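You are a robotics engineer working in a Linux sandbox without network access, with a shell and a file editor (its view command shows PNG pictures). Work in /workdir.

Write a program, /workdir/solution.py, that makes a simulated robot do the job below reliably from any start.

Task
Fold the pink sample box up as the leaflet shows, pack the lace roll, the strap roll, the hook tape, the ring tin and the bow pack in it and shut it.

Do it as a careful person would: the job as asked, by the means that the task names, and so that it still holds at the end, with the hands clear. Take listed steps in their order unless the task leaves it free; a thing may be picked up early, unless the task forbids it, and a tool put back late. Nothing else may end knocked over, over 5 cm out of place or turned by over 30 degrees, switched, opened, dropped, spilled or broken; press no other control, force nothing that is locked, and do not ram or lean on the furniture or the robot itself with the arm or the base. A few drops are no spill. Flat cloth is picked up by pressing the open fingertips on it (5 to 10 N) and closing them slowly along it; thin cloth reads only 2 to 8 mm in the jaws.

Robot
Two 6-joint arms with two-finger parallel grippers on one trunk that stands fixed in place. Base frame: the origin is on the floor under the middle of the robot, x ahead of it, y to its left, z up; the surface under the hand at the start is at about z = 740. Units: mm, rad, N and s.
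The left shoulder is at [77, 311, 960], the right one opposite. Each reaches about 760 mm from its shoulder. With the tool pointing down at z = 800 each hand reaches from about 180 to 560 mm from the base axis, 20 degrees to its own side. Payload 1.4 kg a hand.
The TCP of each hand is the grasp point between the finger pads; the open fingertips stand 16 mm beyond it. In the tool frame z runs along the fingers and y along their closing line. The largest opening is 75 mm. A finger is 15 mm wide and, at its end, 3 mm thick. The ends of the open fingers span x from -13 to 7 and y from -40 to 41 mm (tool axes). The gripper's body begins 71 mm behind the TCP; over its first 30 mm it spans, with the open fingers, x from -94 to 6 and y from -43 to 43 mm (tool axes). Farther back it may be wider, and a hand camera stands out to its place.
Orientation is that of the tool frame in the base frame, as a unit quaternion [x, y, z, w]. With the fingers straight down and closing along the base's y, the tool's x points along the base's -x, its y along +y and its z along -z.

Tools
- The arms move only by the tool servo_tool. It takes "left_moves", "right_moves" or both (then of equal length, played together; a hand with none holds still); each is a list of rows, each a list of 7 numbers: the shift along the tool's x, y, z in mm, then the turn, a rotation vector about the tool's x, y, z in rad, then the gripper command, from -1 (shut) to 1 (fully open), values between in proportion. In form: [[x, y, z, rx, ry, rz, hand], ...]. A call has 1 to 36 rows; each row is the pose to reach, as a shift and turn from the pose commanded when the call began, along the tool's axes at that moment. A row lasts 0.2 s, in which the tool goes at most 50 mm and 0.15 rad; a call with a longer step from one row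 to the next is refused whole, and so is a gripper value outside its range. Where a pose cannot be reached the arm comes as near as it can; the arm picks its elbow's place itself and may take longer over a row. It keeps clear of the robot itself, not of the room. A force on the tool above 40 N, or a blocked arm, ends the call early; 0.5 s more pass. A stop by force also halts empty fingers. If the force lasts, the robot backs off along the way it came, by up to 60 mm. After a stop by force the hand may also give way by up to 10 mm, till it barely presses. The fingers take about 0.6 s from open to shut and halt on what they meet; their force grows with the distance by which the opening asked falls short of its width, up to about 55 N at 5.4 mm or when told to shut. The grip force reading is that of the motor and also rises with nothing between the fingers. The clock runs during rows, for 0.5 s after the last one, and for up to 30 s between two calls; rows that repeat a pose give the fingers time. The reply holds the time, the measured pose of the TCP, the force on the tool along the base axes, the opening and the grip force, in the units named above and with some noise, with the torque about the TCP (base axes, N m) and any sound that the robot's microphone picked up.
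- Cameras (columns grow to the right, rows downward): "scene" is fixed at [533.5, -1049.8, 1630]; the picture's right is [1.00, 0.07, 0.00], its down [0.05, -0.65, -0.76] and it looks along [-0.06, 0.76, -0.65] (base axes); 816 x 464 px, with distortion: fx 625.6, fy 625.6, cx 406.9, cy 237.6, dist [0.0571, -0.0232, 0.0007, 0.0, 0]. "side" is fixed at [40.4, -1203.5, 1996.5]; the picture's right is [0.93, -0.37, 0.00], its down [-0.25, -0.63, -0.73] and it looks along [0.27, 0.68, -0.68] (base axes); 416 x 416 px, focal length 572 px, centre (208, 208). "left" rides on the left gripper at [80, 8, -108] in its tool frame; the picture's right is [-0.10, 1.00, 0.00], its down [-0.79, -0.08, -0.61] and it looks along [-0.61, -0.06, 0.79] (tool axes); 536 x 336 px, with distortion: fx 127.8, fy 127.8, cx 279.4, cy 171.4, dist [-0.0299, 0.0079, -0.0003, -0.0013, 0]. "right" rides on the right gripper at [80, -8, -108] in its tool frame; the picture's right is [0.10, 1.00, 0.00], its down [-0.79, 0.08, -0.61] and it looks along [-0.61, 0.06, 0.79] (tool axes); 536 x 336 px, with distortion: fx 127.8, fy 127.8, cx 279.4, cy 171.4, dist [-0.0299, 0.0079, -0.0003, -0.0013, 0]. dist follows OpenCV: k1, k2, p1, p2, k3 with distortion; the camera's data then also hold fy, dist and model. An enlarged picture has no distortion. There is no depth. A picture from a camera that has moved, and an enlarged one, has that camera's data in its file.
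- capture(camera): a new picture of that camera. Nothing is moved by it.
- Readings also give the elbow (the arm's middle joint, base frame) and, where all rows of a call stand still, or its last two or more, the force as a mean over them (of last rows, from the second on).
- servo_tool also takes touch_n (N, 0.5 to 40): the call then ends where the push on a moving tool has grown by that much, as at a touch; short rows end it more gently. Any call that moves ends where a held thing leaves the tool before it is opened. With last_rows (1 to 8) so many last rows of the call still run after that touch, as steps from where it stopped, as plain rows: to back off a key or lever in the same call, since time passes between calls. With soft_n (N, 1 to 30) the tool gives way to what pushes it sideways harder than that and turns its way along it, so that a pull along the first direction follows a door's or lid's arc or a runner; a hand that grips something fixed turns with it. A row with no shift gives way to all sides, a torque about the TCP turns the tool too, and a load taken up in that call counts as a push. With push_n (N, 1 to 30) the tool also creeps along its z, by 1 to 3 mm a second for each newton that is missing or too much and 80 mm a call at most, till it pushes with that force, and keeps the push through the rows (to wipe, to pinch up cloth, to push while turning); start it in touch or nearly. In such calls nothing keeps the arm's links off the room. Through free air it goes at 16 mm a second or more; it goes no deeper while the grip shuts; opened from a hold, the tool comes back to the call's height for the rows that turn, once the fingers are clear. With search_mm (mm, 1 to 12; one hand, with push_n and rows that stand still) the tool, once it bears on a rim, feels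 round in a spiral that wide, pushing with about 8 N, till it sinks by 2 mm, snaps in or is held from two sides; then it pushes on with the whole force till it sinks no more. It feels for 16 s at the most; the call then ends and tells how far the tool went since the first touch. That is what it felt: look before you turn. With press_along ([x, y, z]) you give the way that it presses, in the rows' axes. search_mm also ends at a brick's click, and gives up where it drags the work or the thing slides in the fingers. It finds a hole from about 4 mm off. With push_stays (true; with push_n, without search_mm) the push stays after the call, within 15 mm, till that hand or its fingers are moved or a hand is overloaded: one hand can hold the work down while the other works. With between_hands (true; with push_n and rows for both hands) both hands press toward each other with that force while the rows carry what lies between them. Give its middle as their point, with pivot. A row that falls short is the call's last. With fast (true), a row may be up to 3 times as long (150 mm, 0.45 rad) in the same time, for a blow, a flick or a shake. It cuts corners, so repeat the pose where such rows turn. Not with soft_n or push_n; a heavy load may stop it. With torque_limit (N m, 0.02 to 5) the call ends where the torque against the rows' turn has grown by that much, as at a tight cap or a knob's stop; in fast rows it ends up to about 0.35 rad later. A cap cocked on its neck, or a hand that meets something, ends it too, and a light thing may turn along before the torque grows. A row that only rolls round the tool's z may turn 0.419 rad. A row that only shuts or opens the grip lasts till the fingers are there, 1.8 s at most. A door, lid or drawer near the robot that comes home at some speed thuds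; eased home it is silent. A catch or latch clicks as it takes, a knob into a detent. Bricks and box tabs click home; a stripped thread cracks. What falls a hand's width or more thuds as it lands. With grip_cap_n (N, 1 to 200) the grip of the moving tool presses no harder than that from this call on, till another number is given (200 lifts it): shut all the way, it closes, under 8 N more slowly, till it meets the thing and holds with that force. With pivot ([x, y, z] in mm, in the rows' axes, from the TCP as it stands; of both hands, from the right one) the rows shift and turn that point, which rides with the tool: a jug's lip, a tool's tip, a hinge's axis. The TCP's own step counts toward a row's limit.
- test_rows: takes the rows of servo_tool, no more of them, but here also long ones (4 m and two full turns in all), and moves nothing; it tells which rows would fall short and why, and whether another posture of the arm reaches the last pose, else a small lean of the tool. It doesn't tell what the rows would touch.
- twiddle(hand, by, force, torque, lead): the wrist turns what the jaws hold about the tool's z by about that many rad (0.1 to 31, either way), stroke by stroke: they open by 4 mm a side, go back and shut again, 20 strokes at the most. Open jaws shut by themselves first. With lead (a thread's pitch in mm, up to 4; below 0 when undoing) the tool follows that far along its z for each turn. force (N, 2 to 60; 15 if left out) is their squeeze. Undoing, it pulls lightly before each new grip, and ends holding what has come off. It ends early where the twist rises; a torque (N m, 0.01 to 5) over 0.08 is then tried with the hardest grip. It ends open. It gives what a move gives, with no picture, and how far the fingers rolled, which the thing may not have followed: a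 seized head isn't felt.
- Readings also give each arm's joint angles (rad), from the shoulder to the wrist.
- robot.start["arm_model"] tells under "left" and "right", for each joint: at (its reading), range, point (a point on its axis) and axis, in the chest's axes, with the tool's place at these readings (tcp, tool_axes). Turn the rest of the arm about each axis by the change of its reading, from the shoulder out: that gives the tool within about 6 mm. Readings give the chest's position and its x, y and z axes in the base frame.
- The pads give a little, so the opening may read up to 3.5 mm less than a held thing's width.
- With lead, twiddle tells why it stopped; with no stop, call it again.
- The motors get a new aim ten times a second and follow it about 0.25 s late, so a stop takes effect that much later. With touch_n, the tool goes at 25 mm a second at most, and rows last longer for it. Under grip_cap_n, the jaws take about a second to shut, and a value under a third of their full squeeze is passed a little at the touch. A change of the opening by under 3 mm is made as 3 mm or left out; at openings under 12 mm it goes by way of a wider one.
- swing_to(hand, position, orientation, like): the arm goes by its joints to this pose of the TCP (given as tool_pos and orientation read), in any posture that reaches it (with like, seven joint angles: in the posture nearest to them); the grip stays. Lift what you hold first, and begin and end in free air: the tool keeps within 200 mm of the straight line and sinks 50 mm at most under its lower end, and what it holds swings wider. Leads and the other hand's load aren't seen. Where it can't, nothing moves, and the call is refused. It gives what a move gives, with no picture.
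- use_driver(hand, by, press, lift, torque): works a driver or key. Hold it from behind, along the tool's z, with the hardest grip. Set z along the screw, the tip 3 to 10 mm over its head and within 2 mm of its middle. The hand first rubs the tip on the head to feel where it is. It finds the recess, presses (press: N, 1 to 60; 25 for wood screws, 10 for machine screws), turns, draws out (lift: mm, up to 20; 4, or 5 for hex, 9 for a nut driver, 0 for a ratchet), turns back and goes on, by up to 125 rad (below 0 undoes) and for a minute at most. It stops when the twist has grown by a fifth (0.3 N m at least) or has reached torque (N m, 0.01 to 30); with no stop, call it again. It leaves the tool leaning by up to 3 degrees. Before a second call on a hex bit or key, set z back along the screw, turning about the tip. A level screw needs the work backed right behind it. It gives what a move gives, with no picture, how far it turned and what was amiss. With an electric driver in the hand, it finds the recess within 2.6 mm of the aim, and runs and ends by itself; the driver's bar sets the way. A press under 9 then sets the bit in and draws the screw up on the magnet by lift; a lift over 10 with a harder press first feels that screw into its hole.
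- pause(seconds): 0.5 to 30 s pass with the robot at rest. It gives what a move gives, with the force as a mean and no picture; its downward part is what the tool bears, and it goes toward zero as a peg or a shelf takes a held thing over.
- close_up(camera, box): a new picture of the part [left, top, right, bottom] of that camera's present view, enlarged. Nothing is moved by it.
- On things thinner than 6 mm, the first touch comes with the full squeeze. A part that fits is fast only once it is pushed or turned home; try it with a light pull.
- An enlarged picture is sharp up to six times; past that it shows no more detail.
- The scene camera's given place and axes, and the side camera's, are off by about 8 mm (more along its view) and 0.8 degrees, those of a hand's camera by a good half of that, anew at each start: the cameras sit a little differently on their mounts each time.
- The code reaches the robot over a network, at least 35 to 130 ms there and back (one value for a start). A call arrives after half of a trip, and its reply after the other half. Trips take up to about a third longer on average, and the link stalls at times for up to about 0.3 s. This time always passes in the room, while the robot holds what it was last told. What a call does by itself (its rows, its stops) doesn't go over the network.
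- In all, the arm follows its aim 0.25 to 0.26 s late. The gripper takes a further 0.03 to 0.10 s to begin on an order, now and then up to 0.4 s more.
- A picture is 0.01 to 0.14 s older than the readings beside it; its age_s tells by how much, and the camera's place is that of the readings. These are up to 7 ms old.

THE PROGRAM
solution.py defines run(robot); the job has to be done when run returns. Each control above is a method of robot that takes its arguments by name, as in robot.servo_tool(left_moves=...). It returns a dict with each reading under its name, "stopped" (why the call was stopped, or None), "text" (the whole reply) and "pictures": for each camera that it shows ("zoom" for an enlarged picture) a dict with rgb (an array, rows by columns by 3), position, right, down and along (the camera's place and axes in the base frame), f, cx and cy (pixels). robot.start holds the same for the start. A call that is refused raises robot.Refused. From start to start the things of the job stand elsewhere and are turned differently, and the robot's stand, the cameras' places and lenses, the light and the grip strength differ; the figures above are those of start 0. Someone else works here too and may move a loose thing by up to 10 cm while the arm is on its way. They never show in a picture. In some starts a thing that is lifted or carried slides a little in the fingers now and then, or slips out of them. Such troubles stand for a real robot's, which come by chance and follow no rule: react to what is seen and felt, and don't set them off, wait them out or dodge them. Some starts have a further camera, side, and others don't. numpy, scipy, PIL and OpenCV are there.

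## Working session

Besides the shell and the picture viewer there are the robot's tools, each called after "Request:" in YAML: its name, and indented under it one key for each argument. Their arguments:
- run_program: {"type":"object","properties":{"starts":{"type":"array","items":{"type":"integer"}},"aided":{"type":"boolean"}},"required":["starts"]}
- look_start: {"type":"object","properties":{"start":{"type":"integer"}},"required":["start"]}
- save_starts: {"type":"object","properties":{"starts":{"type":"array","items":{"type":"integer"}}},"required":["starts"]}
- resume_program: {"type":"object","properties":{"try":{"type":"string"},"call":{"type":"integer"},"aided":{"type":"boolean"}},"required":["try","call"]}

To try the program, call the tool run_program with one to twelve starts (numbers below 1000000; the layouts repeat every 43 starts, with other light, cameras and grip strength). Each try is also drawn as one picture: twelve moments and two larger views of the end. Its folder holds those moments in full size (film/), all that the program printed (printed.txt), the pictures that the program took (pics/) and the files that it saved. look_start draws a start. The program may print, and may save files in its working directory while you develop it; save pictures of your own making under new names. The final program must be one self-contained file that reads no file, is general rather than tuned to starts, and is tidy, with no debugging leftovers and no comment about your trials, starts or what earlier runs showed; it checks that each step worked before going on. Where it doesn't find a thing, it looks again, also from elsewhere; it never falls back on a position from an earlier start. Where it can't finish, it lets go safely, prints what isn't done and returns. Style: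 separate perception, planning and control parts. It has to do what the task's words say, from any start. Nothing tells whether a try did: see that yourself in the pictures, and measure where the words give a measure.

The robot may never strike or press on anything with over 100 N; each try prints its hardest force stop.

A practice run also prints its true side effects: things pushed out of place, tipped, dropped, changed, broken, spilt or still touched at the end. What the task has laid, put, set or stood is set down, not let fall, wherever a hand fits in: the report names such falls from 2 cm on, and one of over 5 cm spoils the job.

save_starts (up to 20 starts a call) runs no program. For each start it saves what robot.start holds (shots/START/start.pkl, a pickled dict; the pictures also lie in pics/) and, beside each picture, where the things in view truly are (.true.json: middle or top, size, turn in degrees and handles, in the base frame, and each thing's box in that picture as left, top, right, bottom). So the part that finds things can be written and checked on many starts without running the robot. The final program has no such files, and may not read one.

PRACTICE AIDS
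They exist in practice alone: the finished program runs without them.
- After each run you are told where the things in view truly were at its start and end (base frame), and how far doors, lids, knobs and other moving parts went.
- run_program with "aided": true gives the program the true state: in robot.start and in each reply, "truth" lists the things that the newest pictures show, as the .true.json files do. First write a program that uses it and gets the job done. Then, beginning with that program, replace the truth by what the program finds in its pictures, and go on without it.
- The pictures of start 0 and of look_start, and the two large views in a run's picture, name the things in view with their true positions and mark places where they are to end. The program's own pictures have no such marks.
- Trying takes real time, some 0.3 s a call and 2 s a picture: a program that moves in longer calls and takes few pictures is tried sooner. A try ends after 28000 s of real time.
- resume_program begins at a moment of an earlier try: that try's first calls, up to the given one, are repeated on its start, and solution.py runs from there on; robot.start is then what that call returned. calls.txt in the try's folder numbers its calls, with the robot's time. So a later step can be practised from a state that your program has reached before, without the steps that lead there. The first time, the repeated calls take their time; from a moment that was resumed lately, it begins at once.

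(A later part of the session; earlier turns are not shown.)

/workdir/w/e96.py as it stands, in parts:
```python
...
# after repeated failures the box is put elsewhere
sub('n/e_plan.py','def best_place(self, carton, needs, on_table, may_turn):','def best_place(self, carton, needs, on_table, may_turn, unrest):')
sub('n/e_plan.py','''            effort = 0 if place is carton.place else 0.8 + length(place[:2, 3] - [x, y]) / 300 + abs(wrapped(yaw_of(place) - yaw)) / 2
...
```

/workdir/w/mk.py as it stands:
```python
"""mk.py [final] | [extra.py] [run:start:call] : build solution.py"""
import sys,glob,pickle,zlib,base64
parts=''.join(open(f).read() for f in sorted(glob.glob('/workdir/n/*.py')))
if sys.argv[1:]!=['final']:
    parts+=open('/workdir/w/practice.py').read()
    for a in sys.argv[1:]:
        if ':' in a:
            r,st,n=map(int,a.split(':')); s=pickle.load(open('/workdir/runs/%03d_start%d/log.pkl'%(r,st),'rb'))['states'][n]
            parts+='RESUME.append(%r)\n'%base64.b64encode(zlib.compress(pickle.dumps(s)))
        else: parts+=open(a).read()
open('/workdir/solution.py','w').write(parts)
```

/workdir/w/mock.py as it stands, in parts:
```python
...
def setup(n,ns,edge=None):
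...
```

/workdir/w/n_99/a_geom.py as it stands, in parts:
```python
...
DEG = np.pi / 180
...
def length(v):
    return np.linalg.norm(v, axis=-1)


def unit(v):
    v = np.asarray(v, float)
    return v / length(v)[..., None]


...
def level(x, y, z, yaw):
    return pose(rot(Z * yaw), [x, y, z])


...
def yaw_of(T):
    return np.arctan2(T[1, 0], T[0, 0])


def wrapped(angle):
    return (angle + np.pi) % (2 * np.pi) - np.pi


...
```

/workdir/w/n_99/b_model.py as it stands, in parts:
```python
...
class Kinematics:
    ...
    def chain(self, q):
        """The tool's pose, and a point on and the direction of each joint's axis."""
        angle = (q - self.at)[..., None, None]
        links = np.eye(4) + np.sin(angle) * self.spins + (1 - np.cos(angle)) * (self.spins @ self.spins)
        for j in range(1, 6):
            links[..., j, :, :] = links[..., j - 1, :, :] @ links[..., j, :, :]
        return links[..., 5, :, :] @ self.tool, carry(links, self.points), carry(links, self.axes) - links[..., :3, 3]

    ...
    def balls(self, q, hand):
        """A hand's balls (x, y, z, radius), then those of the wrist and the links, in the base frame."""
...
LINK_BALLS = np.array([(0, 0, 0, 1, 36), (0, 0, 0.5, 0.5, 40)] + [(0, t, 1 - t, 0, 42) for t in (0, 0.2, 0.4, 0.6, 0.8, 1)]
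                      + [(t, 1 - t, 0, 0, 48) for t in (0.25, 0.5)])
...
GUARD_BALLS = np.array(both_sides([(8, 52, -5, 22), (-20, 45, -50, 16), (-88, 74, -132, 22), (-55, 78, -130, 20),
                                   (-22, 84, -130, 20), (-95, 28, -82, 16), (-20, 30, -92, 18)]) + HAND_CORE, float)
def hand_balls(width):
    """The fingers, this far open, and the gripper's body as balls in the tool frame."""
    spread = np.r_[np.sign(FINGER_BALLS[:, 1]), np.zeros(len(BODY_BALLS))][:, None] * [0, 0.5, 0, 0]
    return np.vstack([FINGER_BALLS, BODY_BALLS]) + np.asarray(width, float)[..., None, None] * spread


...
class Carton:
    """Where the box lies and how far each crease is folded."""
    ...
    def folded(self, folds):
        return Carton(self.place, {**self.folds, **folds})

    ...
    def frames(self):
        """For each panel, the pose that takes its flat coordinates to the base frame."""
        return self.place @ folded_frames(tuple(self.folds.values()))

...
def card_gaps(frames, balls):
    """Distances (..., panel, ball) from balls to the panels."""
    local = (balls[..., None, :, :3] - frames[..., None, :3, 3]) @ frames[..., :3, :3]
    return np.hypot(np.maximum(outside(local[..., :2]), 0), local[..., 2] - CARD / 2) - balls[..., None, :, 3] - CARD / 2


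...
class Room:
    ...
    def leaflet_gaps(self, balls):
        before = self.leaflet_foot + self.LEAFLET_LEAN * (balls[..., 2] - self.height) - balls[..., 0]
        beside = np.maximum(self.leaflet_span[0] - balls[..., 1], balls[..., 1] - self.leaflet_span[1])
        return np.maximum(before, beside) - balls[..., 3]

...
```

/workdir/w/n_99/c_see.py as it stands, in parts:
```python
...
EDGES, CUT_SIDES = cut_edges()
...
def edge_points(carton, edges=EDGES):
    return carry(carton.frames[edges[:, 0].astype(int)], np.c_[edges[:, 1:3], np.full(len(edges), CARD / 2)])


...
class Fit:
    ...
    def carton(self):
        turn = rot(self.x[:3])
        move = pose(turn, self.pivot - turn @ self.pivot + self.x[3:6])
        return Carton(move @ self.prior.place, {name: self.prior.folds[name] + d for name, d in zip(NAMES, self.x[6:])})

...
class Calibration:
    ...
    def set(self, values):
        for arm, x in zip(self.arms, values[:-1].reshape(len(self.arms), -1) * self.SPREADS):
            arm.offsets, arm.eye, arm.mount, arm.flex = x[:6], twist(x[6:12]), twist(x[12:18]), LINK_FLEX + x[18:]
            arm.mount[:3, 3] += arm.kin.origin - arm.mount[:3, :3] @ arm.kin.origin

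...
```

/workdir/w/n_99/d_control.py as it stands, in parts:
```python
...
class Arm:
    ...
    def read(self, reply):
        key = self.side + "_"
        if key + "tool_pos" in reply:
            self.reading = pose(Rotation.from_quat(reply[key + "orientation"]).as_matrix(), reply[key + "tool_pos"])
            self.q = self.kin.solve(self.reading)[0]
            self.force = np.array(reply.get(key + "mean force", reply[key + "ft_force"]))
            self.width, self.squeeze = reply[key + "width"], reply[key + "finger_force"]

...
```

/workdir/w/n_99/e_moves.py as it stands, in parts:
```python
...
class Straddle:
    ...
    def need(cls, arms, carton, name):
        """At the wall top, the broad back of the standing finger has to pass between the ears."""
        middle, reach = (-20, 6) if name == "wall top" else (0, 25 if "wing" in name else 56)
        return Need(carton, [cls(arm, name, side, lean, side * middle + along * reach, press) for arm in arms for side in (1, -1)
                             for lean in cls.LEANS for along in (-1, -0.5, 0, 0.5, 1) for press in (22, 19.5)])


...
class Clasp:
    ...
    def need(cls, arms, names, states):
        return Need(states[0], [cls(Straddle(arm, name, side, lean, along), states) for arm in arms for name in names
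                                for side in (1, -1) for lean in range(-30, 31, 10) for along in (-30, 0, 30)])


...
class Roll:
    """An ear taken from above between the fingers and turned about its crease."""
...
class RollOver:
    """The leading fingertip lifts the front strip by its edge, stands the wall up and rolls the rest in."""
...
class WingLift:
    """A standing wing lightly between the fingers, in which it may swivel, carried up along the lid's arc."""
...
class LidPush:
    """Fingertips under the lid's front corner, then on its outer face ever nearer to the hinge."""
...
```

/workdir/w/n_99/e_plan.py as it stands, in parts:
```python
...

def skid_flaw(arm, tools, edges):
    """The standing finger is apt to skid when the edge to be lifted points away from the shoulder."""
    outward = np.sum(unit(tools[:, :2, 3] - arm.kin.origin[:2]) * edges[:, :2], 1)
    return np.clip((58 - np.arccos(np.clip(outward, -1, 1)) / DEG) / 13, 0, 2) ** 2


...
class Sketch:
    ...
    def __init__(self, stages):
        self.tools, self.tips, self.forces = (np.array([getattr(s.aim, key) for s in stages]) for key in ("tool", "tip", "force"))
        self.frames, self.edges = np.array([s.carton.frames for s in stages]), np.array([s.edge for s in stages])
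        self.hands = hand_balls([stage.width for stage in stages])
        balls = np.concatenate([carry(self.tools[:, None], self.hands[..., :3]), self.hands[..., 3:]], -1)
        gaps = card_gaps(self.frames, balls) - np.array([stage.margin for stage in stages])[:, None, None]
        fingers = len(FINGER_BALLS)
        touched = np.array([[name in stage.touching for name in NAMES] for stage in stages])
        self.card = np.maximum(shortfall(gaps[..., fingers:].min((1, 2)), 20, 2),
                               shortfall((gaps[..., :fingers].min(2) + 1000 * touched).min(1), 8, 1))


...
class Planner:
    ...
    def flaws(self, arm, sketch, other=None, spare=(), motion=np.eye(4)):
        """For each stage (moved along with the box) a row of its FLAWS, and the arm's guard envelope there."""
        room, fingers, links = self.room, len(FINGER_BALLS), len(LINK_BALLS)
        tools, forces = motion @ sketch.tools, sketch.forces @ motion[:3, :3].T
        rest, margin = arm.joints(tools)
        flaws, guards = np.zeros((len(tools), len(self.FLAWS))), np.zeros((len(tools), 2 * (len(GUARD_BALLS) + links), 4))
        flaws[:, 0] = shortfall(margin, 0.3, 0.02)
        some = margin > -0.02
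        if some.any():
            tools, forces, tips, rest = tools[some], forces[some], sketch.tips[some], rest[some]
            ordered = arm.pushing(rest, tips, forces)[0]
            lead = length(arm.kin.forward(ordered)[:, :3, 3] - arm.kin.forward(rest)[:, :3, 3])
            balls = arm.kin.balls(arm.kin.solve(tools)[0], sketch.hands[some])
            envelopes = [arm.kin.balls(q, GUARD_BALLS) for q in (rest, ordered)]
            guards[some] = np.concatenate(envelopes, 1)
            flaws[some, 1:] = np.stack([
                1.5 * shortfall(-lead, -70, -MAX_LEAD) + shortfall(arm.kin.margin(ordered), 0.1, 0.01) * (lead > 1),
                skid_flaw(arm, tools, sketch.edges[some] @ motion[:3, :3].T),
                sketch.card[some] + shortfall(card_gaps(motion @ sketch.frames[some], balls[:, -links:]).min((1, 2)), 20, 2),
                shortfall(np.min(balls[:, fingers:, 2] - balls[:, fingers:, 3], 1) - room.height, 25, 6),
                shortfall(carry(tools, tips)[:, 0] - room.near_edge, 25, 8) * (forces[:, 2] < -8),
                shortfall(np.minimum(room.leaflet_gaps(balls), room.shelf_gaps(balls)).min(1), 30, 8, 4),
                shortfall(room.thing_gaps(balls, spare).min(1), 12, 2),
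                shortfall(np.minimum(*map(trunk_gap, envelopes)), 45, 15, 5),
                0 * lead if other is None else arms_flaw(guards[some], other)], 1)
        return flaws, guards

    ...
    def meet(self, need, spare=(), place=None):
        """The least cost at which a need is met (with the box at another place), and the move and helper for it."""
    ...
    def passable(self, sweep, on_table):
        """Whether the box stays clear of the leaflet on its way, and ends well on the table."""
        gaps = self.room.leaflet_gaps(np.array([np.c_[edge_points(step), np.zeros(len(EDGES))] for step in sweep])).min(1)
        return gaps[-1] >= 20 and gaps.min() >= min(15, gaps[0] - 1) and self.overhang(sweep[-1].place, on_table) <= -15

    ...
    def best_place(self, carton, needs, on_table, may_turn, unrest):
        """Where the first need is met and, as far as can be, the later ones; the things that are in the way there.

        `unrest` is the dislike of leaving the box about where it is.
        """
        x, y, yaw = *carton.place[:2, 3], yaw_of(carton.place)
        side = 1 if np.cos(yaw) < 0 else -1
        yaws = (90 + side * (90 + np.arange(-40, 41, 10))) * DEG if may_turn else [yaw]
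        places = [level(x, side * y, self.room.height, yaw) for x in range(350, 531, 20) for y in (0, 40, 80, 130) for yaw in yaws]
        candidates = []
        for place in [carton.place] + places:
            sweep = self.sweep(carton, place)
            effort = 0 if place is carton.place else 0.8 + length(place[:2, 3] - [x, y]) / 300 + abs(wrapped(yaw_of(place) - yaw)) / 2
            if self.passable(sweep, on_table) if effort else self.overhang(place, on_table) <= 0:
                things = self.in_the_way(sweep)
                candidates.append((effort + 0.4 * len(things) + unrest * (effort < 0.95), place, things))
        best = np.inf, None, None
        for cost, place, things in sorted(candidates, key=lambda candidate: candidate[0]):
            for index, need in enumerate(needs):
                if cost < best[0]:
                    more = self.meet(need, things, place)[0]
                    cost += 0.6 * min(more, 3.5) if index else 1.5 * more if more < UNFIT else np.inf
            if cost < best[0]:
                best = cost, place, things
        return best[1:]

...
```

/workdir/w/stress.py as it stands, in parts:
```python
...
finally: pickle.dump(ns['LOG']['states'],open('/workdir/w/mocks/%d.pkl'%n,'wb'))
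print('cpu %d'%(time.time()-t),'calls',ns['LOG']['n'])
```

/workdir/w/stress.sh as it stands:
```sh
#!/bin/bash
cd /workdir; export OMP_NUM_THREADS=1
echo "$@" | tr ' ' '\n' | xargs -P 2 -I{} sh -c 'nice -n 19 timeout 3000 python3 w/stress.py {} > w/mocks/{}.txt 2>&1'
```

```bash
cd /workdir; sed -i "s/^print('cpu %d'%(time.time()-t),'calls',ns\['LOG'\]\['n'\])/import resource; print('cpu %d'%(time.time()-t),'calls',ns['LOG']['n'],'MB',resource.getrusage(0).ru_maxrss\/\/1024)/" w/stress.py; tail -1 w/stress.py; bash w/stress.sh 21 20; for i in 21 20; do grep -E "best_place|^OK|FAIL|>> (drag|draw)" w/mocks/$i.txt | cut -c1-160; done; sed -n 1,277p n/b_model.py | grep -n "def card_gaps" -A22
```

```text
import resource; print('cpu %d'%(time.time()-t),'calls',ns['LOG']['n'],'MB',resource.getrusage(0).ru_maxrss//1024)
0/0s best_place from cost 5.0: (array([350.,  40.]), -175) ['hook tape', 'ring tin', 'bow pack'] 1s
57/93s >> drag Hold(l lean=0 spot=(0, 0) turn=300 tilt=0) cost 0.0
120/212s best_place from cost 27.3: (array([390.,   0.]), -160) ['hook tape'] 2s
139/250s >> draw Clasp(l name=left side side=1 lean=-20 along=0) cost 0.0
247/467s best_place from cost 4.3: (array([390.,  40.]), 170) [] 7s
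247/467s >> draw Clasp(l name=right side side=-1 lean=-10 along=0) cost 0.1
431/842s best_place from cost 4.9: (array([390., 130.]), 160) [] 4s
431/842s >> draw Clasp(l name=front wall side=1 lean=0 along=0) cost 0.0
490/958s best_place from cost 17.2: (array([350.,   0.]), -160) [] 2s
490/958s >> draw Clasp(l name=left side side=1 lean=0 along=0) cost 0.0
685/1362s best_place from cost 2.4: (array([370.,   0.]), -170) [] 2s
685/1362s >> draw Clasp(l name=left side side=1 lean=-10 along=0) cost 0.0
OK cpu 35 calls 763 MB 307
47/96s best_place from cost 31.0: (array([350.,   0.]), 140) ['hook tape'] 4s
66/129s >> draw Clasp(l name=right side side=1 lean=0 along=0) cost 0.0
179/352s best_place from cost 10.0: (array([370.,  40.]), 180) ['ring tin'] 15s
198/386s >> draw Clasp(r name=left side side=-1 lean=-20 along=0) cost 0.0
385/769s best_place from cost 5.4: (array([470.,  40.]), 140) [] 9s
385/769s >> draw Clasp(l name=front wall side=1 lean=-10 along=0) cost 0.0
507/1010s best_place from cost 2.5: (array([470.,  40.]), 170) [] 14s
507/1010s >> draw Clasp(l name=right side side=-1 lean=0 along=0) cost 0.0
OK cpu 58 calls 707 MB 307
211:def card_gaps(frames, balls):
212-    """Distances (..., panel, ball) from balls to the panels."""
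213-    local = (balls[..., None, :, :3] - frames[..., None, :3, 3]) @ frames[..., :3, :3]
214-    return np.hypot(np.maximum(outside(local[..., :2]), 0), local[..., 2] - CARD / 2) - balls[..., None, :, 3] - CARD / 2
215-
216-
217-class Thing:
218-    """Something to pack: a drum or a block that stands on the table."""
219-
220-    def __init__(self, name, size, is_round):
221-        self.name, self.size, self.is_round = name, np.array(size, float), is_round
222-        self.height = self.size[2]
223-        self.radius = self.size[0] / 2 if is_round else length(self.size[:2]) / 2
224-        self.place = None           # the middle of its underside
225-        self.seen = self.packed = False
226-
227-    def corners(self, place=None):
228-        """Points whose convex hull it is."""
229-        turns = np.arange(0, 360, 15)
230-        outline = np.c_[cosd(turns), sind(turns)] if self.is_round else np.array([(1, 1), (-1, 1), (-1, -1), (1, -1)])
231-        points = [(*point, z) for z in (0, self.height) for point in outline * self.size[:2] / 2]
232-        return apply(self.place if place is None else place, points)
233-
```

```bash
cd /workdir; cat > w/q10.py <<'E'
import resource,tracemalloc,time
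mb=lambda: resource.getrusage(0).ru_maxrss//1024
import numpy,scipy.optimize,cv2
print('imports',mb())
exec(open('/workdir/w/rp.py').read())
m,job=mock.setup(0,ns); print('setup',mb())
job.eyes.carton=c=Carton(level(400,40,740,np.pi)).folded({'left side':88,'right side':88})
tracemalloc.start()
for name,f in (('ear',lambda:Roll.need(job.arms,c,'left back ear')),('lock',lambda:RollOver.need(job.arms,c)),('lift',lambda:WingLift.need(job.arms,c)),('stand',lambda:LidPush.need(job.arms,c,shutting=False)),('shut',lambda:LidPush.need(job.arms,c,shutting=True))):
    tracemalloc.reset_peak(); t=time.time(); need=f(); a=tracemalloc.get_traced_memory(); tracemalloc.reset_peak(); t1=time.time(); r=job.planner.meet(need)[0]; b=tracemalloc.get_traced_memory()
    print(name,[len(g[1].tools) for g in list(need.moves.values())+list(need.helpers.values())],'need %d/%d MB %.1fs'%(a[0]/1e6,a[1]/1e6,t1-t),'meet peak %d MB %.2fs'%(b[1]/1e6,time.time()-t1),r,mb())
print(len(GUARD_BALLS),len(LINK_BALLS),len(hand_balls(75)))
E
OMP_NUM_THREADS=1 python3 w/q10.py; sed -n 220,473p n/e_moves.py
```

```text
imports 89
setup 109
ear [168, 168, 720, 720] need 6/74 MB 0.4s meet peak 41 MB 0.05s 0.6681411732961045 187
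lock [210, 1800] need 7/183 MB 0.5s meet peak 33 MB 0.11s 2.3589735916542276 302
lift [180, 1080] need 4/114 MB 0.3s meet peak 5 MB 0.01s 10 302
stand [252, 1080] need 5/111 MB 0.3s meet peak 75 MB 0.10s 0.923888063745696 302
shut [336, 210] need 2/38 MB 0.1s meet peak 42 MB 0.06s 1.578428837051002 302
19 10 45
    def __init__(self, arm, side, lean, along):
        self.arm, self.grip = arm, Straddle(arm, "front wall", side, lean, along)
        self.dislike = self.grip.dislike + abs(along) / 100

    def aim(self, carton, step, ask=None):
        inset, height, tilt, width, inward, down = step[:6]
        aim = self.grip.stand(carton, tilt, inset, height - CARD, width, ask=width if ask is None else ask)
        aim.force, aim.tip = inward * carton.place[:3, 1] - down * Z, aim.tip * [1, -1 if width > 70 else 1, 1]
        return aim

    def from_rest(self, carton):
        """The lift's steps from where the strip's edge rests now; a strip that is folded more takes a lower arc."""
        wall, strip = carton.folds["front wall"], carton.folds["wall top"] + carton.folds["inner wall"]
        if strip > 85:
            steps = [step for step in self.CARRY if step[6] > min(wall, 80) - 10]
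            return [(steps[0][0] - gap, steps[0][1], -25, 75, 0, 0, wall, strip) for gap in (26, 12)] + steps
        _, y, z = apply(inverse(carton.place) @ carton.frame("inner wall"), PANELS["inner wall"].edge)
        inset, height, scale = y - PANELS["front wall"].crease[1], max(3, z - 17), 1 - max(0, strip - 60) / 160
        return [(inset - gap, height, -25, 0, 0, 0, wall, strip) for gap in (20, 8)] + \
            [(step[0] * scale, step[1] * scale, *step[2:]) for step in self.LIFT if step[0] * scale > inset or step[6] > 80]

    @classmethod
    def lack(cls, carton):
        """By how many degrees the wall and its strip fall short of standing by themselves."""
        return 255 - sum(carton.folds[name] for name in cls.PANELS[:3])

    def stages(self, carton):
        if self.lack(carton) < 0:
            return [Stage(self.aim(carton, (10, height, 0, 14, 0, 20)), carton, self.PANELS) for height in (10, 48)]
        steps = self.from_rest(carton)
        return [Stage(self.aim(carton, step), carton.folded({"front wall": step[6], "wall top": step[7], "inner wall": 0}), self.PANELS)
                for step in steps[1:-2:3] + steps[-1:] + self.CATCH[1:2]]

    @classmethod
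    def need(cls, arms, carton):
        arm, helper = roles(arms, carton, -Y)
        holds = Hold.options([helper], list(itertools.product((-20, 0, 20), (20, 35))), 20, (-25, -12, 0, 12, 25))
        return Need(carton, [cls(arm, side, lean, along) for side in (1, -1) for lean in range(-24, 25, 8) for along in (-20, 0, 20)],
                    holds if cls.lack(carton) >= 0 else ())


class WingLift:
    """A standing wing lightly between the fingers, in which it may swivel, carried up along the lid's arc."""

    TOP = 56

    def __init__(self, arm, name, side, lean, follow):
        self.arm, self.follow = arm, follow
        self.grip = Straddle(arm, name, side, lean, 20 * PANELS[name].axis[1])
        self.dislike = abs(lean) / 60 + (1 - follow) / 2

    @staticmethod
    def raised(carton, angle):
        return carton.folded({"back wall": 0.75 * angle, "lid": 0.25 * angle})

    def aim(self, carton, angle, ask=None):
        flat = self.raised(carton, 0)
        clasp = self.grip.clasp(flat, carton.folds[self.grip.name], 15)
        T = self.raised(carton, angle).frame("lid")
        tool = T @ inverse(flat.frame("lid")) @ clasp.tool
        swivel = about(carton.place[:3, 0], apply(tool, [0, 0, 6]), -(1 - self.follow) * angle * DEG)
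        return Aim(swivel @ tool, ask, T[:3, 2] * min(1.5, angle / 25))

    def stages(self, carton):
        return [Stage(self.aim(carton, a), self.raised(carton, a), (self.grip.name,), 20) for a in (0, self.TOP / 2, self.TOP)]

    @classmethod
    def need(cls, arms, carton):
        arm, helper = roles(arms, carton, Y)
        return Need(carton, [cls(arm, name, side, lean, follow) for name in ("right lid wing", "left lid wing") for side in (1, -1)
                             for lean in (-20, -10, 0, 10, 20) for follow in (0.2, 0.5, 0.8)],
                    Hold.options([helper], list(itertools.product((-30, 0, 30), (10, 40))), 12, (-20, 0, 20)))


class Chock:
    """One fingertip pressed on the table and the other one against a wall, so that the box cannot slide that way."""

    TILT, WIDTH = -40, 36

    def __init__(self, grip, facing):
        """The hand is turned as for a grip, and stands in line with one so far along the opposite wall."""
        self.arm, self.grip, self.along = grip.arm, grip, -facing

    def aim(self, carton, height=0, pressing=False):
        crease, out = crease_of(carton, self.grip.name, self.along)
        axes = self.grip.axes(out, self.TILT)
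        tip = [5 * np.clip(-10 * axes[2, 0], -1, 1), (self.WIDTH / 2 + 3) * self.grip.side, 16]
        away = (self.WIDTH + 6) * cosd(self.TILT) + min(1.3 * height, 30)
        return aim_tip(axes, crease + out * away + Z * (height - CARD / 2), self.WIDTH, -Z * 14 * pressing, tip)


class LidPush:
    """Fingertips under the lid's front corner, then on its outer face ever nearer to the hinge."""

    # back wall's fold, lid's fold, the tip's distance from the hinge (0: under the corner), tilt, push, extra push down
    RAISE = [(10, 2, 0, -30, 0.3, 0), (23, 6, 0, -30, 0.8, 0), (35, 8, 0, -30, 1, 0), (48, 11, 131, -30, 1.3, 0),
             (65, 12, 122, -30, 1.5, 0.3), (80, 12, 92, -30, 2, 1), (90, 13, 62, -30, 3, 1.5), (90, 22, 48, -28, 4, 1.5)]
    SHUT = [(90, lid, 52, -30, 4, 0) for lid in (20, 31, 42, 52, 60)]
    BEAR = (90, 63, 50, -30, 3.5, 5)            # the rear fingertip comes to bear on the hinge
    RESTS = [{"back wall": wall, "lid": lid} for wall in (45, 58, 70, 30, 15) for lid in (8, 30, 52, 72)]

    def __init__(self, arm, side, lean, along, shutting):
        self.arm, self.grip = arm, Straddle(arm, "back wall", side, lean, along)
        self.steps, self.width = (self.RAISE[:-1], Chock.WIDTH) if shutting else (self.RAISE, 0)
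        self.dislike = abs(lean) / 60 + abs(along) / 100

    @staticmethod
    def state(carton, step):
        return carton.folded({"back wall": step[0], "lid": step[1]})

    def aim(self, carton, step):
        distance, tilt, push, down = step[2:]
        T, out, lid = self.state(carton, step).frame("lid"), carton.place[:3, 1], PANELS["lid"]
        point = apply(T, [self.grip.along, lid.crease[1] + (distance or lid.depth), 0])
        if not distance:
            point = point + 22 * (out * sind(tilt) - Z * cosd(tilt))
        tip = [0, -(self.width / 2 + 3) * self.grip.side, 16]
        return aim_tip(self.grip.axes(out, tilt), point, self.width, push * T[:3, 2] - down * Z, tip)

    def from_rest(self, carton):
        """The steps from where the lid rests now."""
        wall, lid = carton.folds["back wall"], carton.folds["lid"]
        distance = np.interp(wall + lid, *zip(*[(step[0] + step[1], step[2]) for step in self.RAISE if step[2]]))
        first = (wall, lid, distance * (wall + lid > 60), -30, 0, 0)
        return [first] + [step for step in self.steps if step[0] + step[1] > wall + lid + 8]

    def stages(self, carton):
        steps, touch = self.from_rest(carton), ("lid", "lid flap", "back wall")
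        stages = [Stage(self.aim(carton, step), self.state(carton, step), touch) for step in steps[::-2] + steps[:1]]
        if self.width:
            aims = [self.aim(carton, self.BEAR)] + [Chock(self.grip, facing).aim(carton, 0, True) for facing in (-30, 30)]
            stages += [Stage(aim, self.state(carton, self.BEAR), touch) for aim in aims]
        return stages

    @classmethod
    def need(cls, arms, carton, shutting):
        arm, helper = roles(arms, carton, Y)
        variants = list(itertools.product((1, -1), range(-24, 25, 8), (-1, 0, 1)))
        helpers = [Tuck(helper, side, lean, 30 * along) for side, lean, along in variants] if shutting else \
            Hold.options([helper], list(itertools.product((-20, 0, 20), (-20, 0))), 16, (-25, 0, 25))
        return Need(carton, [cls(arm, side, lean, 25 * along, shutting) for side, lean, along in variants], helpers)


class Tuck:
    """A hand that first chocks the box in front, then takes the lid's corner: a fingertip on the lid, one on the flap."""

    INSET = 28          # of the fingertip on the lid, from the flap's crease
    # the lid's fold, the flap's, the outer fingertip's distance from the crease, push down, push inward
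    LEAD = [(67, 96, 26, 1, 1.6), (67, 129, 26, 0.8, 3.2), (72, 129, 26, 0.8, 3.2), (78, 124, 25, 0.8, 3)]
    # the lid's fold, tilt, opening, push down
    PRESS = [(82, -20, 27, 2), (83, -14, 42, 2.5), (85, -14, 60, 3), (88, -16, 60, 3.5), (90, -16, 60, 5)]

    def __init__(self, arm, side, lean, along):
        self.arm, self.grip = arm, Straddle(arm, "front wall", side, lean, along)
        self.dislike = self.grip.dislike + abs(along) / 100

    def point(self, carton, name, beyond, lid, flap=0):
        """A point of the outer face of the lid or its flap, so far beyond the crease between them."""
        T = carton.folded({"back wall": 90, "lid": lid, "lid flap": flap}).frame(name)
        return apply(T, [-self.grip.along, PANELS["lid flap"].crease[1] + beyond, 0])

    def on_lid(self, carton, lid, tilt, width, down=0, inward=0):
        grip, way = self.grip, carton.place[:3, 1]
        axes = grip.axes(-way, tilt)
        tip = np.array([5 * np.clip(-10 * axes[2, 0], -1, 1), -grip.side * width / 2, 16])
        return aim_tip(axes, self.point(carton, "lid", -self.INSET, lid), width, inward * way - down * Z, tip)

    def pinch(self, carton, lid, flap, reach):
        """The tilt and the opening with which the outer fingertip lies on the flap."""
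        span = self.point(carton, "lid flap", reach, lid, flap) - self.point(carton, "lid", -self.INSET, lid)
        return np.arcsin(span[2] / length(span)) / DEG, length(span)

    def corner(self, carton, step):
        return self.on_lid(carton, step[0], *self.pinch(carton, *step[:3]), *step[3:])

    def stages(self, carton):
        aims = self.on_lid(carton, 60, -10, 70), self.corner(carton, self.LEAD[-1]), self.on_lid(carton, *self.PRESS[-1])
        return [Stage(Chock(self.grip, facing).aim(carton, 0, True), carton, NAMES) for facing in (-25, 25)] + \
            [Stage(aim, LidPush.state(carton, (90, lid)), NAMES) for aim, lid in zip(aims, (60, 78, 90))]


class Grasp:
    """The fingers round a thing that stands at some place: to pick it up there, or to set it down."""

    LEANS = -47, -43, -35, -24, -12, 0, 12, 24, 36
    PICKING, SETTING = (24, 14), (9,)       # by how much the jaws stand wider than the thing
    SKEWS = 0, -10, 10                      # a block may be taken askew if it is only to be put on the table

    def __init__(self, arm, thing, place, turn, lean, play, skew):
        self.arm, self.thing, self.place, self.turn, self.lean = arm, thing, place, turn + skew, lean
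        self.span = thing.size[int(turn % 180 == 0)]
        self.width = min(75, self.span + play)
        self.kind = arm, lean, self.span        # what has to stay the same while the thing is held
        self.dislike = abs(lean) / 80 + 0.5 * (self.span > 56) + 0.3 * (10 < play < 20) + 0.8 * bool(skew)

    def aim(self, height=0, ask=None, place=None):
        place = self.place if place is None else place
        axes = place[:3, :3] @ frame(-Z, x=heading(self.turn * DEG)) @ rot(self.lean * DEG * Y)
        return aim_tip(axes, place[:3, 3] + Z * (10.5 + 6 * abs(sind(self.lean)) + height), ask, tip=np.array([-1, 0, 9]))

    def stages(self, carton):
        return [Stage(self.aim(height), carton, ("base",), self.width) for height in (0, 14, 55)]

    @classmethod
    def need(cls, hands, carton, thing, place, plays, skews):
        """`hands` are pairs of an arm and a lean."""
        return Need(carton, [cls(arm, thing, place, turn, lean, play, skew) for arm, lean in hands
                             for turn in range(0, 360, 20 if thing.is_round else 90) for play in plays
                             for skew in ([0] if thing.is_round else skews)])


def lies_inside(carton, thing):
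    """Whether a thing is in the box and leaves room for the lid's wings and flap."""
    x, y = apply(inverse(carton.place), thing.corners()).T[:2]
    return np.abs(x).max() < 93 and -66 < y.min() and y.max() < 79


def lies_apart(place, things):
    """Whether a thing at this place cannot be lying on a packed one."""
    return all(length(other.place[:2, 3] - place[:2, 3]) > 40 for other in things if other.packed)


def slots(carton, thing, things):
    """Free places in the box, each with its dislike: the middle for the smallest thing, the corners for the others."""
    def free(spots):
        places = [(carton.place @ level(x, y + 2, CARD, yaw), dislike + yaw / 4) for x, y, dislike in spots
                  for yaw in ([0] if thing.is_round else [0, np.pi / 2])]
        return [(place, dislike) for place, dislike in places if lies_apart(place, things)
                and all(other.gaps(np.pad(thing.corners(place), ((0, 0), (0, 1)))).min() > 4 for other in things if other.packed)]

    smallest = thing.radius == min(other.radius for other in things)
    return free([(x, y, 1.0 * smallest) for x in (-55, 55) for y in (-33, 33)] + [(0, 0, 1.5 * (not smallest))]) or \
        free([(x, y, 1 - np.hypot(x, y) / 70) for x in range(-60, 61, 10) for y in range(-36, 37, 9)])[::-1]


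def stretch(arm, spots):
    """How far, in units of dislike, some spots lie beyond the easy reach of an upright hand."""
    return np.maximum(0, length(spots[..., :2] - arm.kin.origin[:2]) - 430) / 100


def free_spots(planner, thing, sweep, count, taker=None):
    """Places on the table for a thing, each with its dislike: out of the box's way, and near the arm that is to take it."""
    room = planner.room
    spots = plane_grid(np.arange(max(room.near_edge + 50, 240), 650, 30), np.arange(room.ends[0] + 55, room.ends[1] - 60, 30),
                       room.height).reshape(-1, 3)
    balls = np.c_[spots, np.full(len(spots), thing.radius)]
    berth = planner.berth(spots, thing.radius, sweep)
    free = (berth > 0) & (room.thing_gaps(balls, [thing]) > 32) & (room.leaflet_gaps(balls) > 70)
    stretches = [stretch(arm, spots) for arm in planner.arms]
    dislikes = length(spots - thing.place[:3, 3]) / 400 + np.maximum(0, 70 - berth) / 60 + np.min(stretches, 0)
    if taker is not None:
        dislikes = stretch(taker, spots) * 2 + stretch(planner.other(taker), spots) + np.maximum(0, 30 - berth) / 60
    return [(level(*spots[i], yaw), dislikes[i]) for i in np.flatnonzero(free)[np.argsort(dislikes[free])[:count]]
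            for yaw in ([0] if thing.is_round else np.arange(4) * np.pi / 4)]
```

```bash
cd /workdir; cat > w/e100.py <<'E'
import sys; sys.path.insert(0,'w'); from ed import sub
sub('n/e_plan.py','''def skid_flaw(arm, tools, edges):
    """The standing finger is apt to skid when the edge to be lifted points away from the shoulder."""
    outward = np.sum(unit(tools[:, :2, 3] - arm.kin.origin[:2]) * edges[:, :2], 1)
    return np.clip((58 - np.arccos(np.clip(outward, -1, 1)) / DEG) / 13, 0, 2) ** 2
''','''def skid_flaw(arm, tools, edges, narrow):
    """The standing finger is apt to skid when the edge to be lifted points away from the shoulder, or a narrow panel's toward it."""
    angle = np.arccos(np.clip(np.sum(unit(tools[:, :2, 3] - arm.kin.origin[:2]) * edges[:, :2], 1), -1, 1)) / DEG
    return np.clip((58 - angle) / 13, 0, 2) ** 2 + narrow * np.clip((angle - 145) / 10, 0, 2.2)
''')
sub('n/e_plan.py','''        self.hands = hand_balls([stage.width for stage in stages])
''','''        self.narrow = np.array([any("wing" in name for name in stage.touching) for stage in stages])
        self.hands = hand_balls([stage.width for stage in stages])
''')
sub('n/e_plan.py','''        gaps = card_gaps(self.frames, balls) - np.array([stage.margin for stage in stages])[:, None, None]
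''','''        gaps = np.concatenate([card_gaps(self.frames[k:k + 60], balls[k:k + 60]) for k in range(0, len(stages), 60)])
        gaps -= np.array([stage.margin for stage in stages])[:, None, None]
''')
sub('n/e_plan.py','''skid_flaw(arm, tools, sketch.edges[some] @ motion[:3, :3].T),''','''skid_flaw(arm, tools, sketch.edges[some] @ motion[:3, :3].T, sketch.narrow[some]),''')
sub('n/e_plan.py','''        places = [level(x, side * y, self.room.height, yaw) for x in range(350, 531, 20) for y in (0, 40, 80, 130) for yaw in yaws]
''','''        spots = itertools.chain(itertools.product(range(350, 531, 20), (0, 40, 80, 130)),
                                itertools.product(range(310, int(self.room.near_edge) + 200, 20), (-40, 20, 130, 180, 230)))
        places = [level(x, side * y, self.room.height, yaw) for x, y in sorted(set(spots)) for yaw in yaws]
''')
E
python3 w/e100.py; grep -n "depth\|Panel(" n/b_model.py | head -30; OMP_NUM_THREADS=1 python3 w/q10.py;  bash w/stress.sh 21 11 25 106; for i in 21 11 25 106; do echo == $i; grep -E "best_place|^OK|FAIL|raise_panel.*wing" w/mocks/$i.txt | cut -c1-160; done
```

```text
132:        self.depth = reach.max()
133:        self.edge = np.r_[corners[reach > self.depth - 1].mean(0), CARD / 2]      # the middle of its outer edge
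145:    panels = {"base": Panel(None, Y, 0, band(101.5, -81.6, 81.6)),
146:              "front wall": Panel("base", -Y, 81.6, band(103.3, -81.6, -126.8)),
147:              "wall top": Panel("front wall", -Y, 126.8, band(98.8, -126.8, -133.3)),
148:              "inner wall": Panel("wall top", -Y, 133.3, band(98.8, -133.3, -176.5, 95.9)),
149:              "back wall": Panel("base", Y, 81.6, band(102.5, 81.6, 126.7)),
150:              "lid": Panel("back wall", Y, 126.7, band(98, 126.7, 279.6)),
151:              "lid flap": Panel("lid", Y, 279.6, band(92.4, 279.6, 316.3, 80.6))}
153:        panels[name + " side"] = Panel("base", s * X, 101.5, mirrored(
155:        panels[name + " front ear"] = Panel(name + " side", -Y, 78.3, mirrored(
157:        panels[name + " back ear"] = Panel(name + " side", Y, 78.3, mirrored(
159:        panels[name + " lid wing"] = Panel("lid", s * X, 97, mirrored(
imports 89
setup 109
ear [168, 168, 720, 720] need 6/17 MB 0.4s meet peak 41 MB 0.07s 0.6681411732961045 145
lock [210, 1800] need 7/37 MB 0.4s meet peak 33 MB 0.11s 2.3589735916542276 145
lift [180, 1080] need 4/26 MB 0.3s meet peak 5 MB 0.00s 10 145
stand [252, 1080] need 5/24 MB 0.3s meet peak 75 MB 0.11s 0.923888063745696 181
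shut [336, 210] need 2/14 MB 0.1s meet peak 42 MB 0.06s 1.578428837051002 181
19 10 45
== 21
0/0s best_place from cost 5.0: (array([330.,  20.]), -175) ['hook tape', 'ring tin', 'bow pack'] 2s
120/212s best_place from cost 27.3: (array([330., -40.]), 140) [] 4s
227/427s best_place from cost 10.0: (array([350.,  20.]), 180) [] 17s
414/811s best_place from cost 5.2: (array([390., 130.]), 160) [] 11s
426/834s >> raise_panel Straddle(r name=left lid wing side=-1 lean=0 along=-25) 55 128 cost 0.9
473/929s best_place from cost 17.2: (array([310., 230.]), -150) [] 6s
485/955s >> raise_panel Straddle(l name=right lid wing side=-1 lean=0 along=12.5) 55 128 cost 0.2
693/1368s best_place from cost 10.0: (array([390.,   0.]), -170) [] 6s
OK cpu 67 calls 772 MB 167
== 11
53/99s best_place from cost 14.8: (array([370., 230.]), 140) ['lace roll', 'strap roll'] 4s
189/366s best_place from cost 8.1: (array([370.,   0.]), -170) ['hook tape', 'bow pack'] 17s
413/813s best_place from cost 3.7: (array([310., 230.]), -160) [] 6s
425/838s >> raise_panel Straddle(l name=right lid wing side=-1 lean=0 along=-25) 55 128 cost 0.9
471/931s >> raise_panel Straddle(l name=left lid wing side=1 lean=0 along=-25) 55 128 cost 2.2
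718/1406s best_place from cost 3.8: (array([370.,  20.]), -170) [] 6s
OK cpu 58 calls 795 MB 163
== 25
0/0s best_place from cost 2.6: stay ['strap roll'] 2s
69/125s best_place from cost 26.9: (array([370.,  80.]), 140) [] 3s
173/341s best_place from cost 4.8: (array([370.,   0.]), 180) ['bow pack'] 19s
379/759s best_place from cost 5.5: (array([410.,  80.]), 150) [] 12s
391/782s >> raise_panel Straddle(r name=left lid wing side=-1 lean=0 along=-12.5) 55 128 cost 0.3
438/872s best_place from cost 13.6: (array([350., 180.]), -160) [] 7s
450/897s >> raise_panel Straddle(l name=right lid wing side=-1 lean=-6 along=25) 55 128 cost 0.6
638/1280s best_place from cost 2.4: stay [] 6s
OK cpu 64 calls 699 MB 167
== 106
51/99s best_place from cost 16.4: (array([310., 230.]), 140) [] 3s
104/207s best_place from cost 3.3: (array([370.,   0.]), 180) ['hook tape', 'bow pack'] 19s
380/769s best_place from cost 5.5: (array([370.,  80.]), 150) [] 10s
392/791s >> raise_panel Straddle(r name=left lid wing side=-1 lean=6 along=-25) 55 128 cost 0.3
436/881s best_place from cost 26.0: (array([310., -40.]), -140) ['ring tin'] 5s
467/946s >> raise_panel Straddle(r name=right lid wing side=-1 lean=0 along=-25) 55 128 cost 0.4
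514/1044s best_place from cost 0.7: (array([330., -40.]), -140) [] 16s
660/1334s best_place from cost 10.0: (array([370.,   0.]), -170) [] 3s
OK cpu 75 calls 736 MB 209
```

```bash
cd /workdir; ls runs/099_start64/film | head -20; python3 - <<'E'
from PIL import Image
import glob
fs=sorted(glob.glob('/workdir/runs/099_start64/film/*'))
a=Image.open(fs[0]).convert('RGB'); b=Image.open('/workdir/start0/pics/000_side.png').convert('RGB'); c=Image.open('/workdir/start0/pics/000_scene.png').convert('RGB')
print(a.size)
m=Image.new('RGB',(1700,950)); m.paste(a,(0,0)); m.paste(c,(0,480)); m.paste(b.resize((832,832)),(860,0)); m.save('/workdir/w/m.png')
E
```

```text
00_0s.png
01_49s.png
02_135s.png
03_218s.png
04_424s.png
05_647s.png
06_900s.png
07_1109s.png
08_1539s.png
09_1899s.png
10_2475s.png
11_2742s.png
(640, 400)
```

View /workdir/w/m.png

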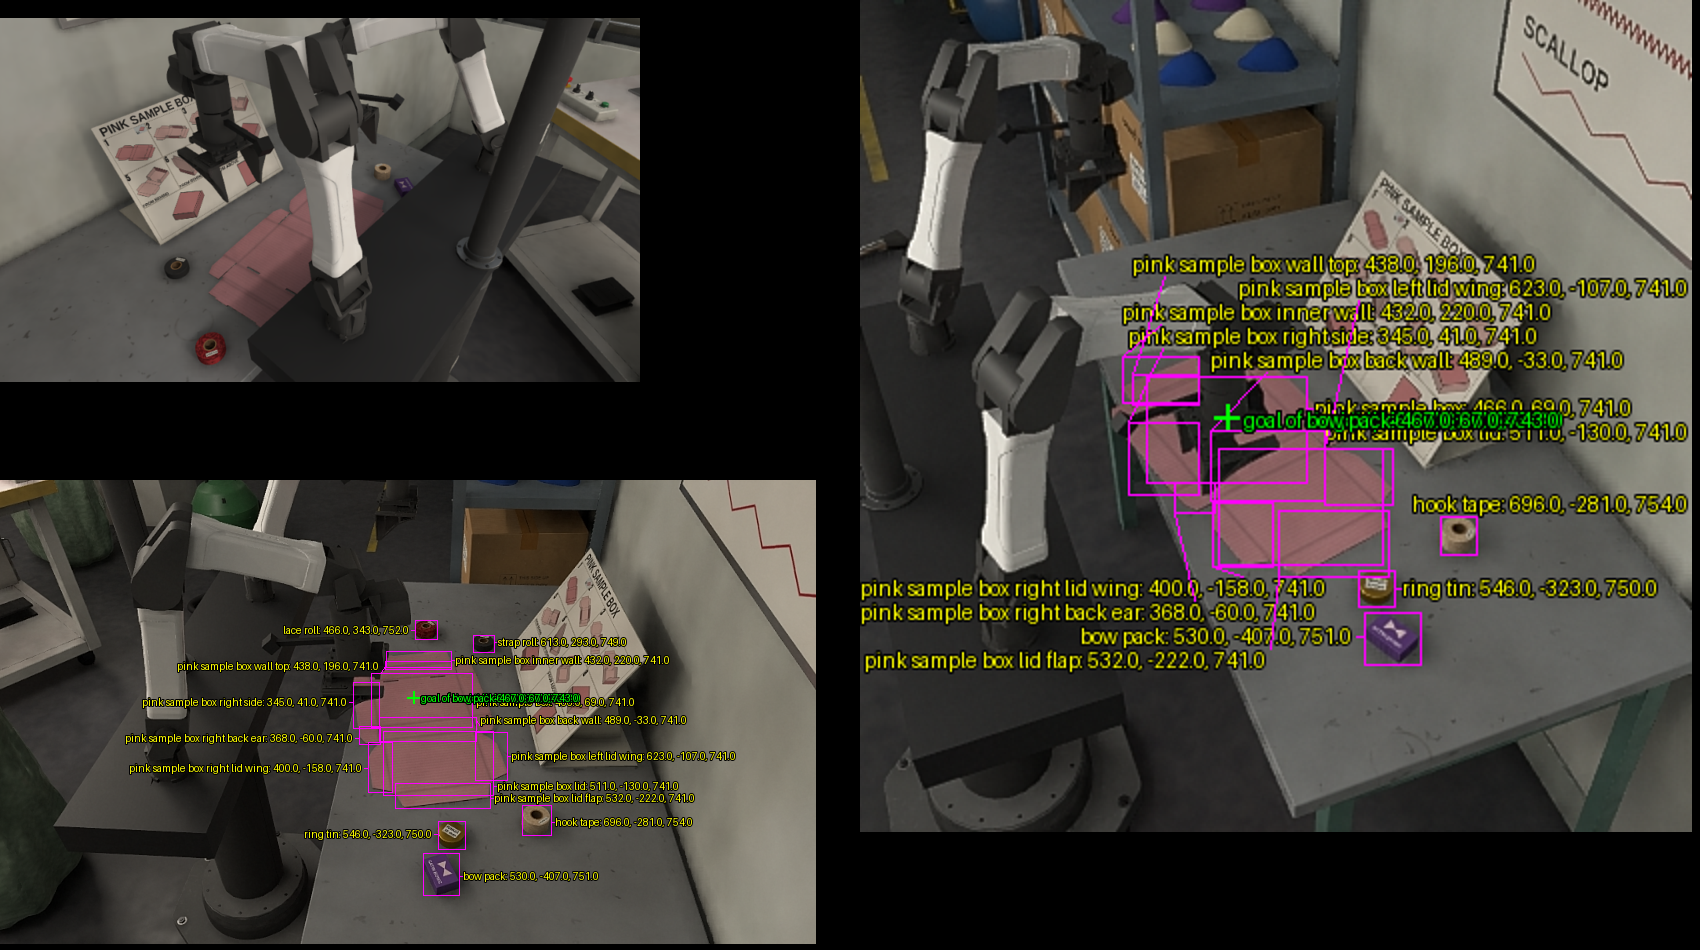

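```bash
cd /workdir; cat > w/e101.py <<'E'
import sys; sys.path.insert(0,'w'); from ed import sub
sub('n/e_plan.py','''        spots = itertools.chain(itertools.product(range(350, 531, 20), (0, 40, 80, 130)),
                                itertools.product(range(310, int(self.room.near_edge) + 200, 20), (-40, 20, 130, 180, 230)))
        places = [level(x, side * y, self.room.height, yaw) for x, y in sorted(set(spots)) for yaw in yaws]
        candidates = []
        for place in [carton.place] + places:
            sweep = self.sweep(carton, place)
            effort = 0 if place is carton.place else 0.8 + length(place[:2, 3] - [x, y]) / 300 + abs(wrapped(yaw_of(place) - yaw)) / 2
''','''        spots = dict.fromkeys(itertools.product(range(310, int(self.room.near_edge) + 200, 20), (-40, 20, 130, 180, 230)), 1.8)
        spots.update(dict.fromkeys(itertools.product(range(350, 531, 20), (0, 40, 80, 130)), 0.8))      # these are liked better
        places = [(level(x, side * y, self.room.height, yaw), dislike) for (x, y), dislike in spots.items() for yaw in yaws]
        candidates = []
        for place, dislike in [(carton.place, 0)] + places:
            sweep = self.sweep(carton, place)
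            effort = dislike and dislike + length(place[:2, 3] - [x, y]) / 300 + abs(wrapped(yaw_of(place) - yaw)) / 2
''')
sub('n/e_plan.py','''        """Whether the box stays clear of the leaflet on its way, and ends well on the table."""
        gaps = self.room.leaflet_gaps(np.array([np.c_[edge_points(step), np.zeros(len(EDGES))] for step in sweep])).min(1)
''','''        """Whether the box stays clear of the leaflet and the robot's column on its way, and ends well on the table."""
        points = np.array([np.c_[edge_points(step), np.zeros(len(EDGES))] for step in sweep])
        gaps = np.minimum(self.room.leaflet_gaps(points), length(points[..., :2]) - 70).min(1)
''')
E
python3 w/e101.py; bash w/stress.sh 21 11 25 106 120 130 136 156; for i in 21 11 25 106 120 130 136 156; do echo == $i; grep -E "best_place|^OK|FAIL" w/mocks/$i.txt | head -9| cut -c1-160; tail -1 w/mocks/$i.txt; done
```

```text
== 21
0/0s best_place from cost 5.0: (array([350.,  40.]), -175) ['hook tape', 'ring tin', 'bow pack'] 2s
120/212s best_place from cost 27.3: (array([390.,   0.]), -160) ['hook tape'] 4s
247/467s best_place from cost 4.3: (array([390.,  40.]), 170) [] 12s
431/842s best_place from cost 4.9: (array([390., 130.]), 160) [] 9s
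490/958s best_place from cost 17.2: (array([310., 230.]), -150) [] 5s
710/1397s best_place from cost 10.0: (array([390.,   0.]), -170) [] 5s
OK cpu 60 calls 789 MB 165
OK cpu 60 calls 789 MB 165
== 11
53/99s best_place from cost 14.8: (array([350.,   0.]), 140) ['hook tape', 'bow pack'] 4s
210/399s best_place from cost 10.0: (array([370.,   0.]), -170) [] 10s
397/788s best_place from cost 3.7: (array([310., 230.]), -160) ['lace roll', 'strap roll'] 5s
739/1438s best_place from cost 3.8: (array([390.,   0.]), -170) [] 6s
OK cpu 49 calls 817 MB 164
OK cpu 49 calls 817 MB 164
== 25
0/0s best_place from cost 2.6: stay ['strap roll'] 1s
69/125s best_place from cost 26.9: (array([370.,  80.]), 140) [] 2s
173/341s best_place from cost 4.8: (array([370.,   0.]), 180) ['bow pack'] 16s
379/759s best_place from cost 5.5: (array([410.,  80.]), 150) [] 10s
438/872s best_place from cost 13.6: (array([430.,  80.]), 180) [] 6s
OK cpu 50 calls 703 MB 165
OK cpu 50 calls 703 MB 165
== 106
51/99s best_place from cost 16.4: (array([310., -40.]), 140) ['bow pack'] 3s
183/345s best_place from cost 10.0: (array([350.,   0.]), 180) ['hook tape', 'bow pack'] 10s
408/791s best_place from cost 5.3: (array([370.,  80.]), 150) [] 9s
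464/903s best_place from cost 26.0: (array([310., 230.]), -160) [] 5s
701/1371s best_place from cost 3.8: (array([390.,   0.]), -170) [] 4s
OK cpu 56 calls 813 MB 167
OK cpu 56 calls 813 MB 167
== 120
0/0s best_place from cost 5.5: (array([350.,  80.]), 167) ['ring tin'] 1s
84/154s best_place from cost 13.4: (array([330., -40.]), 140) ['hook tape'] 3s
209/398s best_place from cost 10.0: (array([350.,  40.]), 180) [] 10s
393/777s best_place from cost 5.2: (array([390., 130.]), 160) [] 7s
452/892s best_place from cost 17.2: (array([330., 230.]), -160) [] 5s
687/1359s best_place from cost 3.2: (array([390.,   0.]), -170) [] 4s
OK cpu 50 calls 766 MB 168
OK cpu 50 calls 766 MB 168
== 130
0/0s best_place from cost 14.0: None [] 0s
12/19s best_place from cost 14.0: None [] 0s
24/39s best_place from cost 14.1: None [] 0s
36/58s best_place from cost 14.1: None [] 0s
48/77s best_place from cost 14.1: None [] 0s
60/96s best_place from cost 14.3: None [] 0s
FAIL bending up the right side it does not stay as it should cpu 5 calls 72 MB 126
FAIL bending up the right side it does not stay as it should cpu 5 calls 72 MB 126
== 136
51/92s best_place from cost 16.9: (array([370., 130.]), 150) ['lace roll', 'strap roll'] 2s
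192/364s best_place from cost 3.5: (array([350.,  40.]), 180) ['hook tape'] 9s
395/772s best_place from cost 5.5: (array([390., 130.]), 160) [] 6s
454/887s best_place from cost 17.2: (array([310., 230.]), -160) [] 3s
692/1353s best_place from cost 3.8: (array([350.,   0.]), 180) [] 4s
OK cpu 42 calls 765 MB 165
OK cpu 42 calls 765 MB 165
== 156
51/97s best_place from cost 16.7: (array([310.,  40.]), 40) [] 2s
167/320s best_place from cost 10.0: (array([370.,   0.]), 0) ['lace roll'] 5s
374/735s best_place from cost 5.6: (array([370., -80.]), 30) [] 7s
430/845s best_place from cost 25.9: (array([310.,  40.]), -40) [] 4s
489/967s best_place from cost 0.7: (array([350.,   0.]), -20) [] 9s
638/1262s best_place from cost 2.4: (array([370.,   0.]), -10) [] 3s
OK cpu 43 calls 714 MB 191
OK cpu 43 calls 714 MB 191
```

```bash
cd /workdir; bash w/stress.sh 7 24 30 15; for i in 7 24 30 15; do echo == $i; grep -E "best_place|^OK|FAIL" w/mocks/$i.txt | head -9| cut -c1-130; done; rm -rf w/n_100; cp -r n w/n_100; python3 w/mk.py; python3 -c "import ast;ast.parse(open('solution.py').read())"; wc -l solution.py
```

```text
== 7
47/91s best_place from cost 49.1: (array([350.,   0.]), 140) ['bow pack'] 2s
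177/338s best_place from cost 10.0: (array([370.,   0.]), 180) [] 15s
364/723s best_place from cost 5.5: (array([430.,  40.]), 140) [] 11s
423/836s best_place from cost 16.9: (array([450.,  40.]), 170) [] 3s
626/1248s best_place from cost 2.4: (array([410.,  40.]), 170) [] 4s
OK cpu 47 calls 695 MB 165
== 24
169/333s best_place from cost 10.0: (array([370.,  40.]), -170) ['bow pack'] 11s
345/685s best_place from cost 4.1: (array([310., 230.]), -150) ['lace roll'] 7s
471/926s best_place from cost 0.7: (array([370., 130.]), -160) [] 15s
OK cpu 44 calls 687 MB 198
== 30
42/90s best_place from cost 17.6: (array([350.,   0.]), 140) ['hook tape', 'ring tin'] 4s
193/375s best_place from cost 10.0: (array([370.,   0.]), -170) ['hook tape', 'ring tin', 'bow pack'] 22s
434/851s best_place from cost 3.7: (array([450.,  40.]), 140) [] 11s
558/1094s best_place from cost 2.6: (array([450.,  40.]), 160) [] 18s
683/1346s best_place from cost 2.6: (array([430.,  40.]), 170) [] 5s
OK cpu 75 calls 753 MB 171
== 15
47/92s best_place from cost 5.4: (array([350.,   0.]), -150) ['bow pack'] 2s
201/385s best_place from cost 10.0: (array([370.,  40.]), 170) [] 18s
362/711s best_place from cost 4.7: (array([430.,  40.]), 140) [] 10s
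421/824s best_place from cost 16.9: (array([450.,  40.]), 170) [] 4s
OK cpu 46 calls 687 MB 162
3053 solution.py
```

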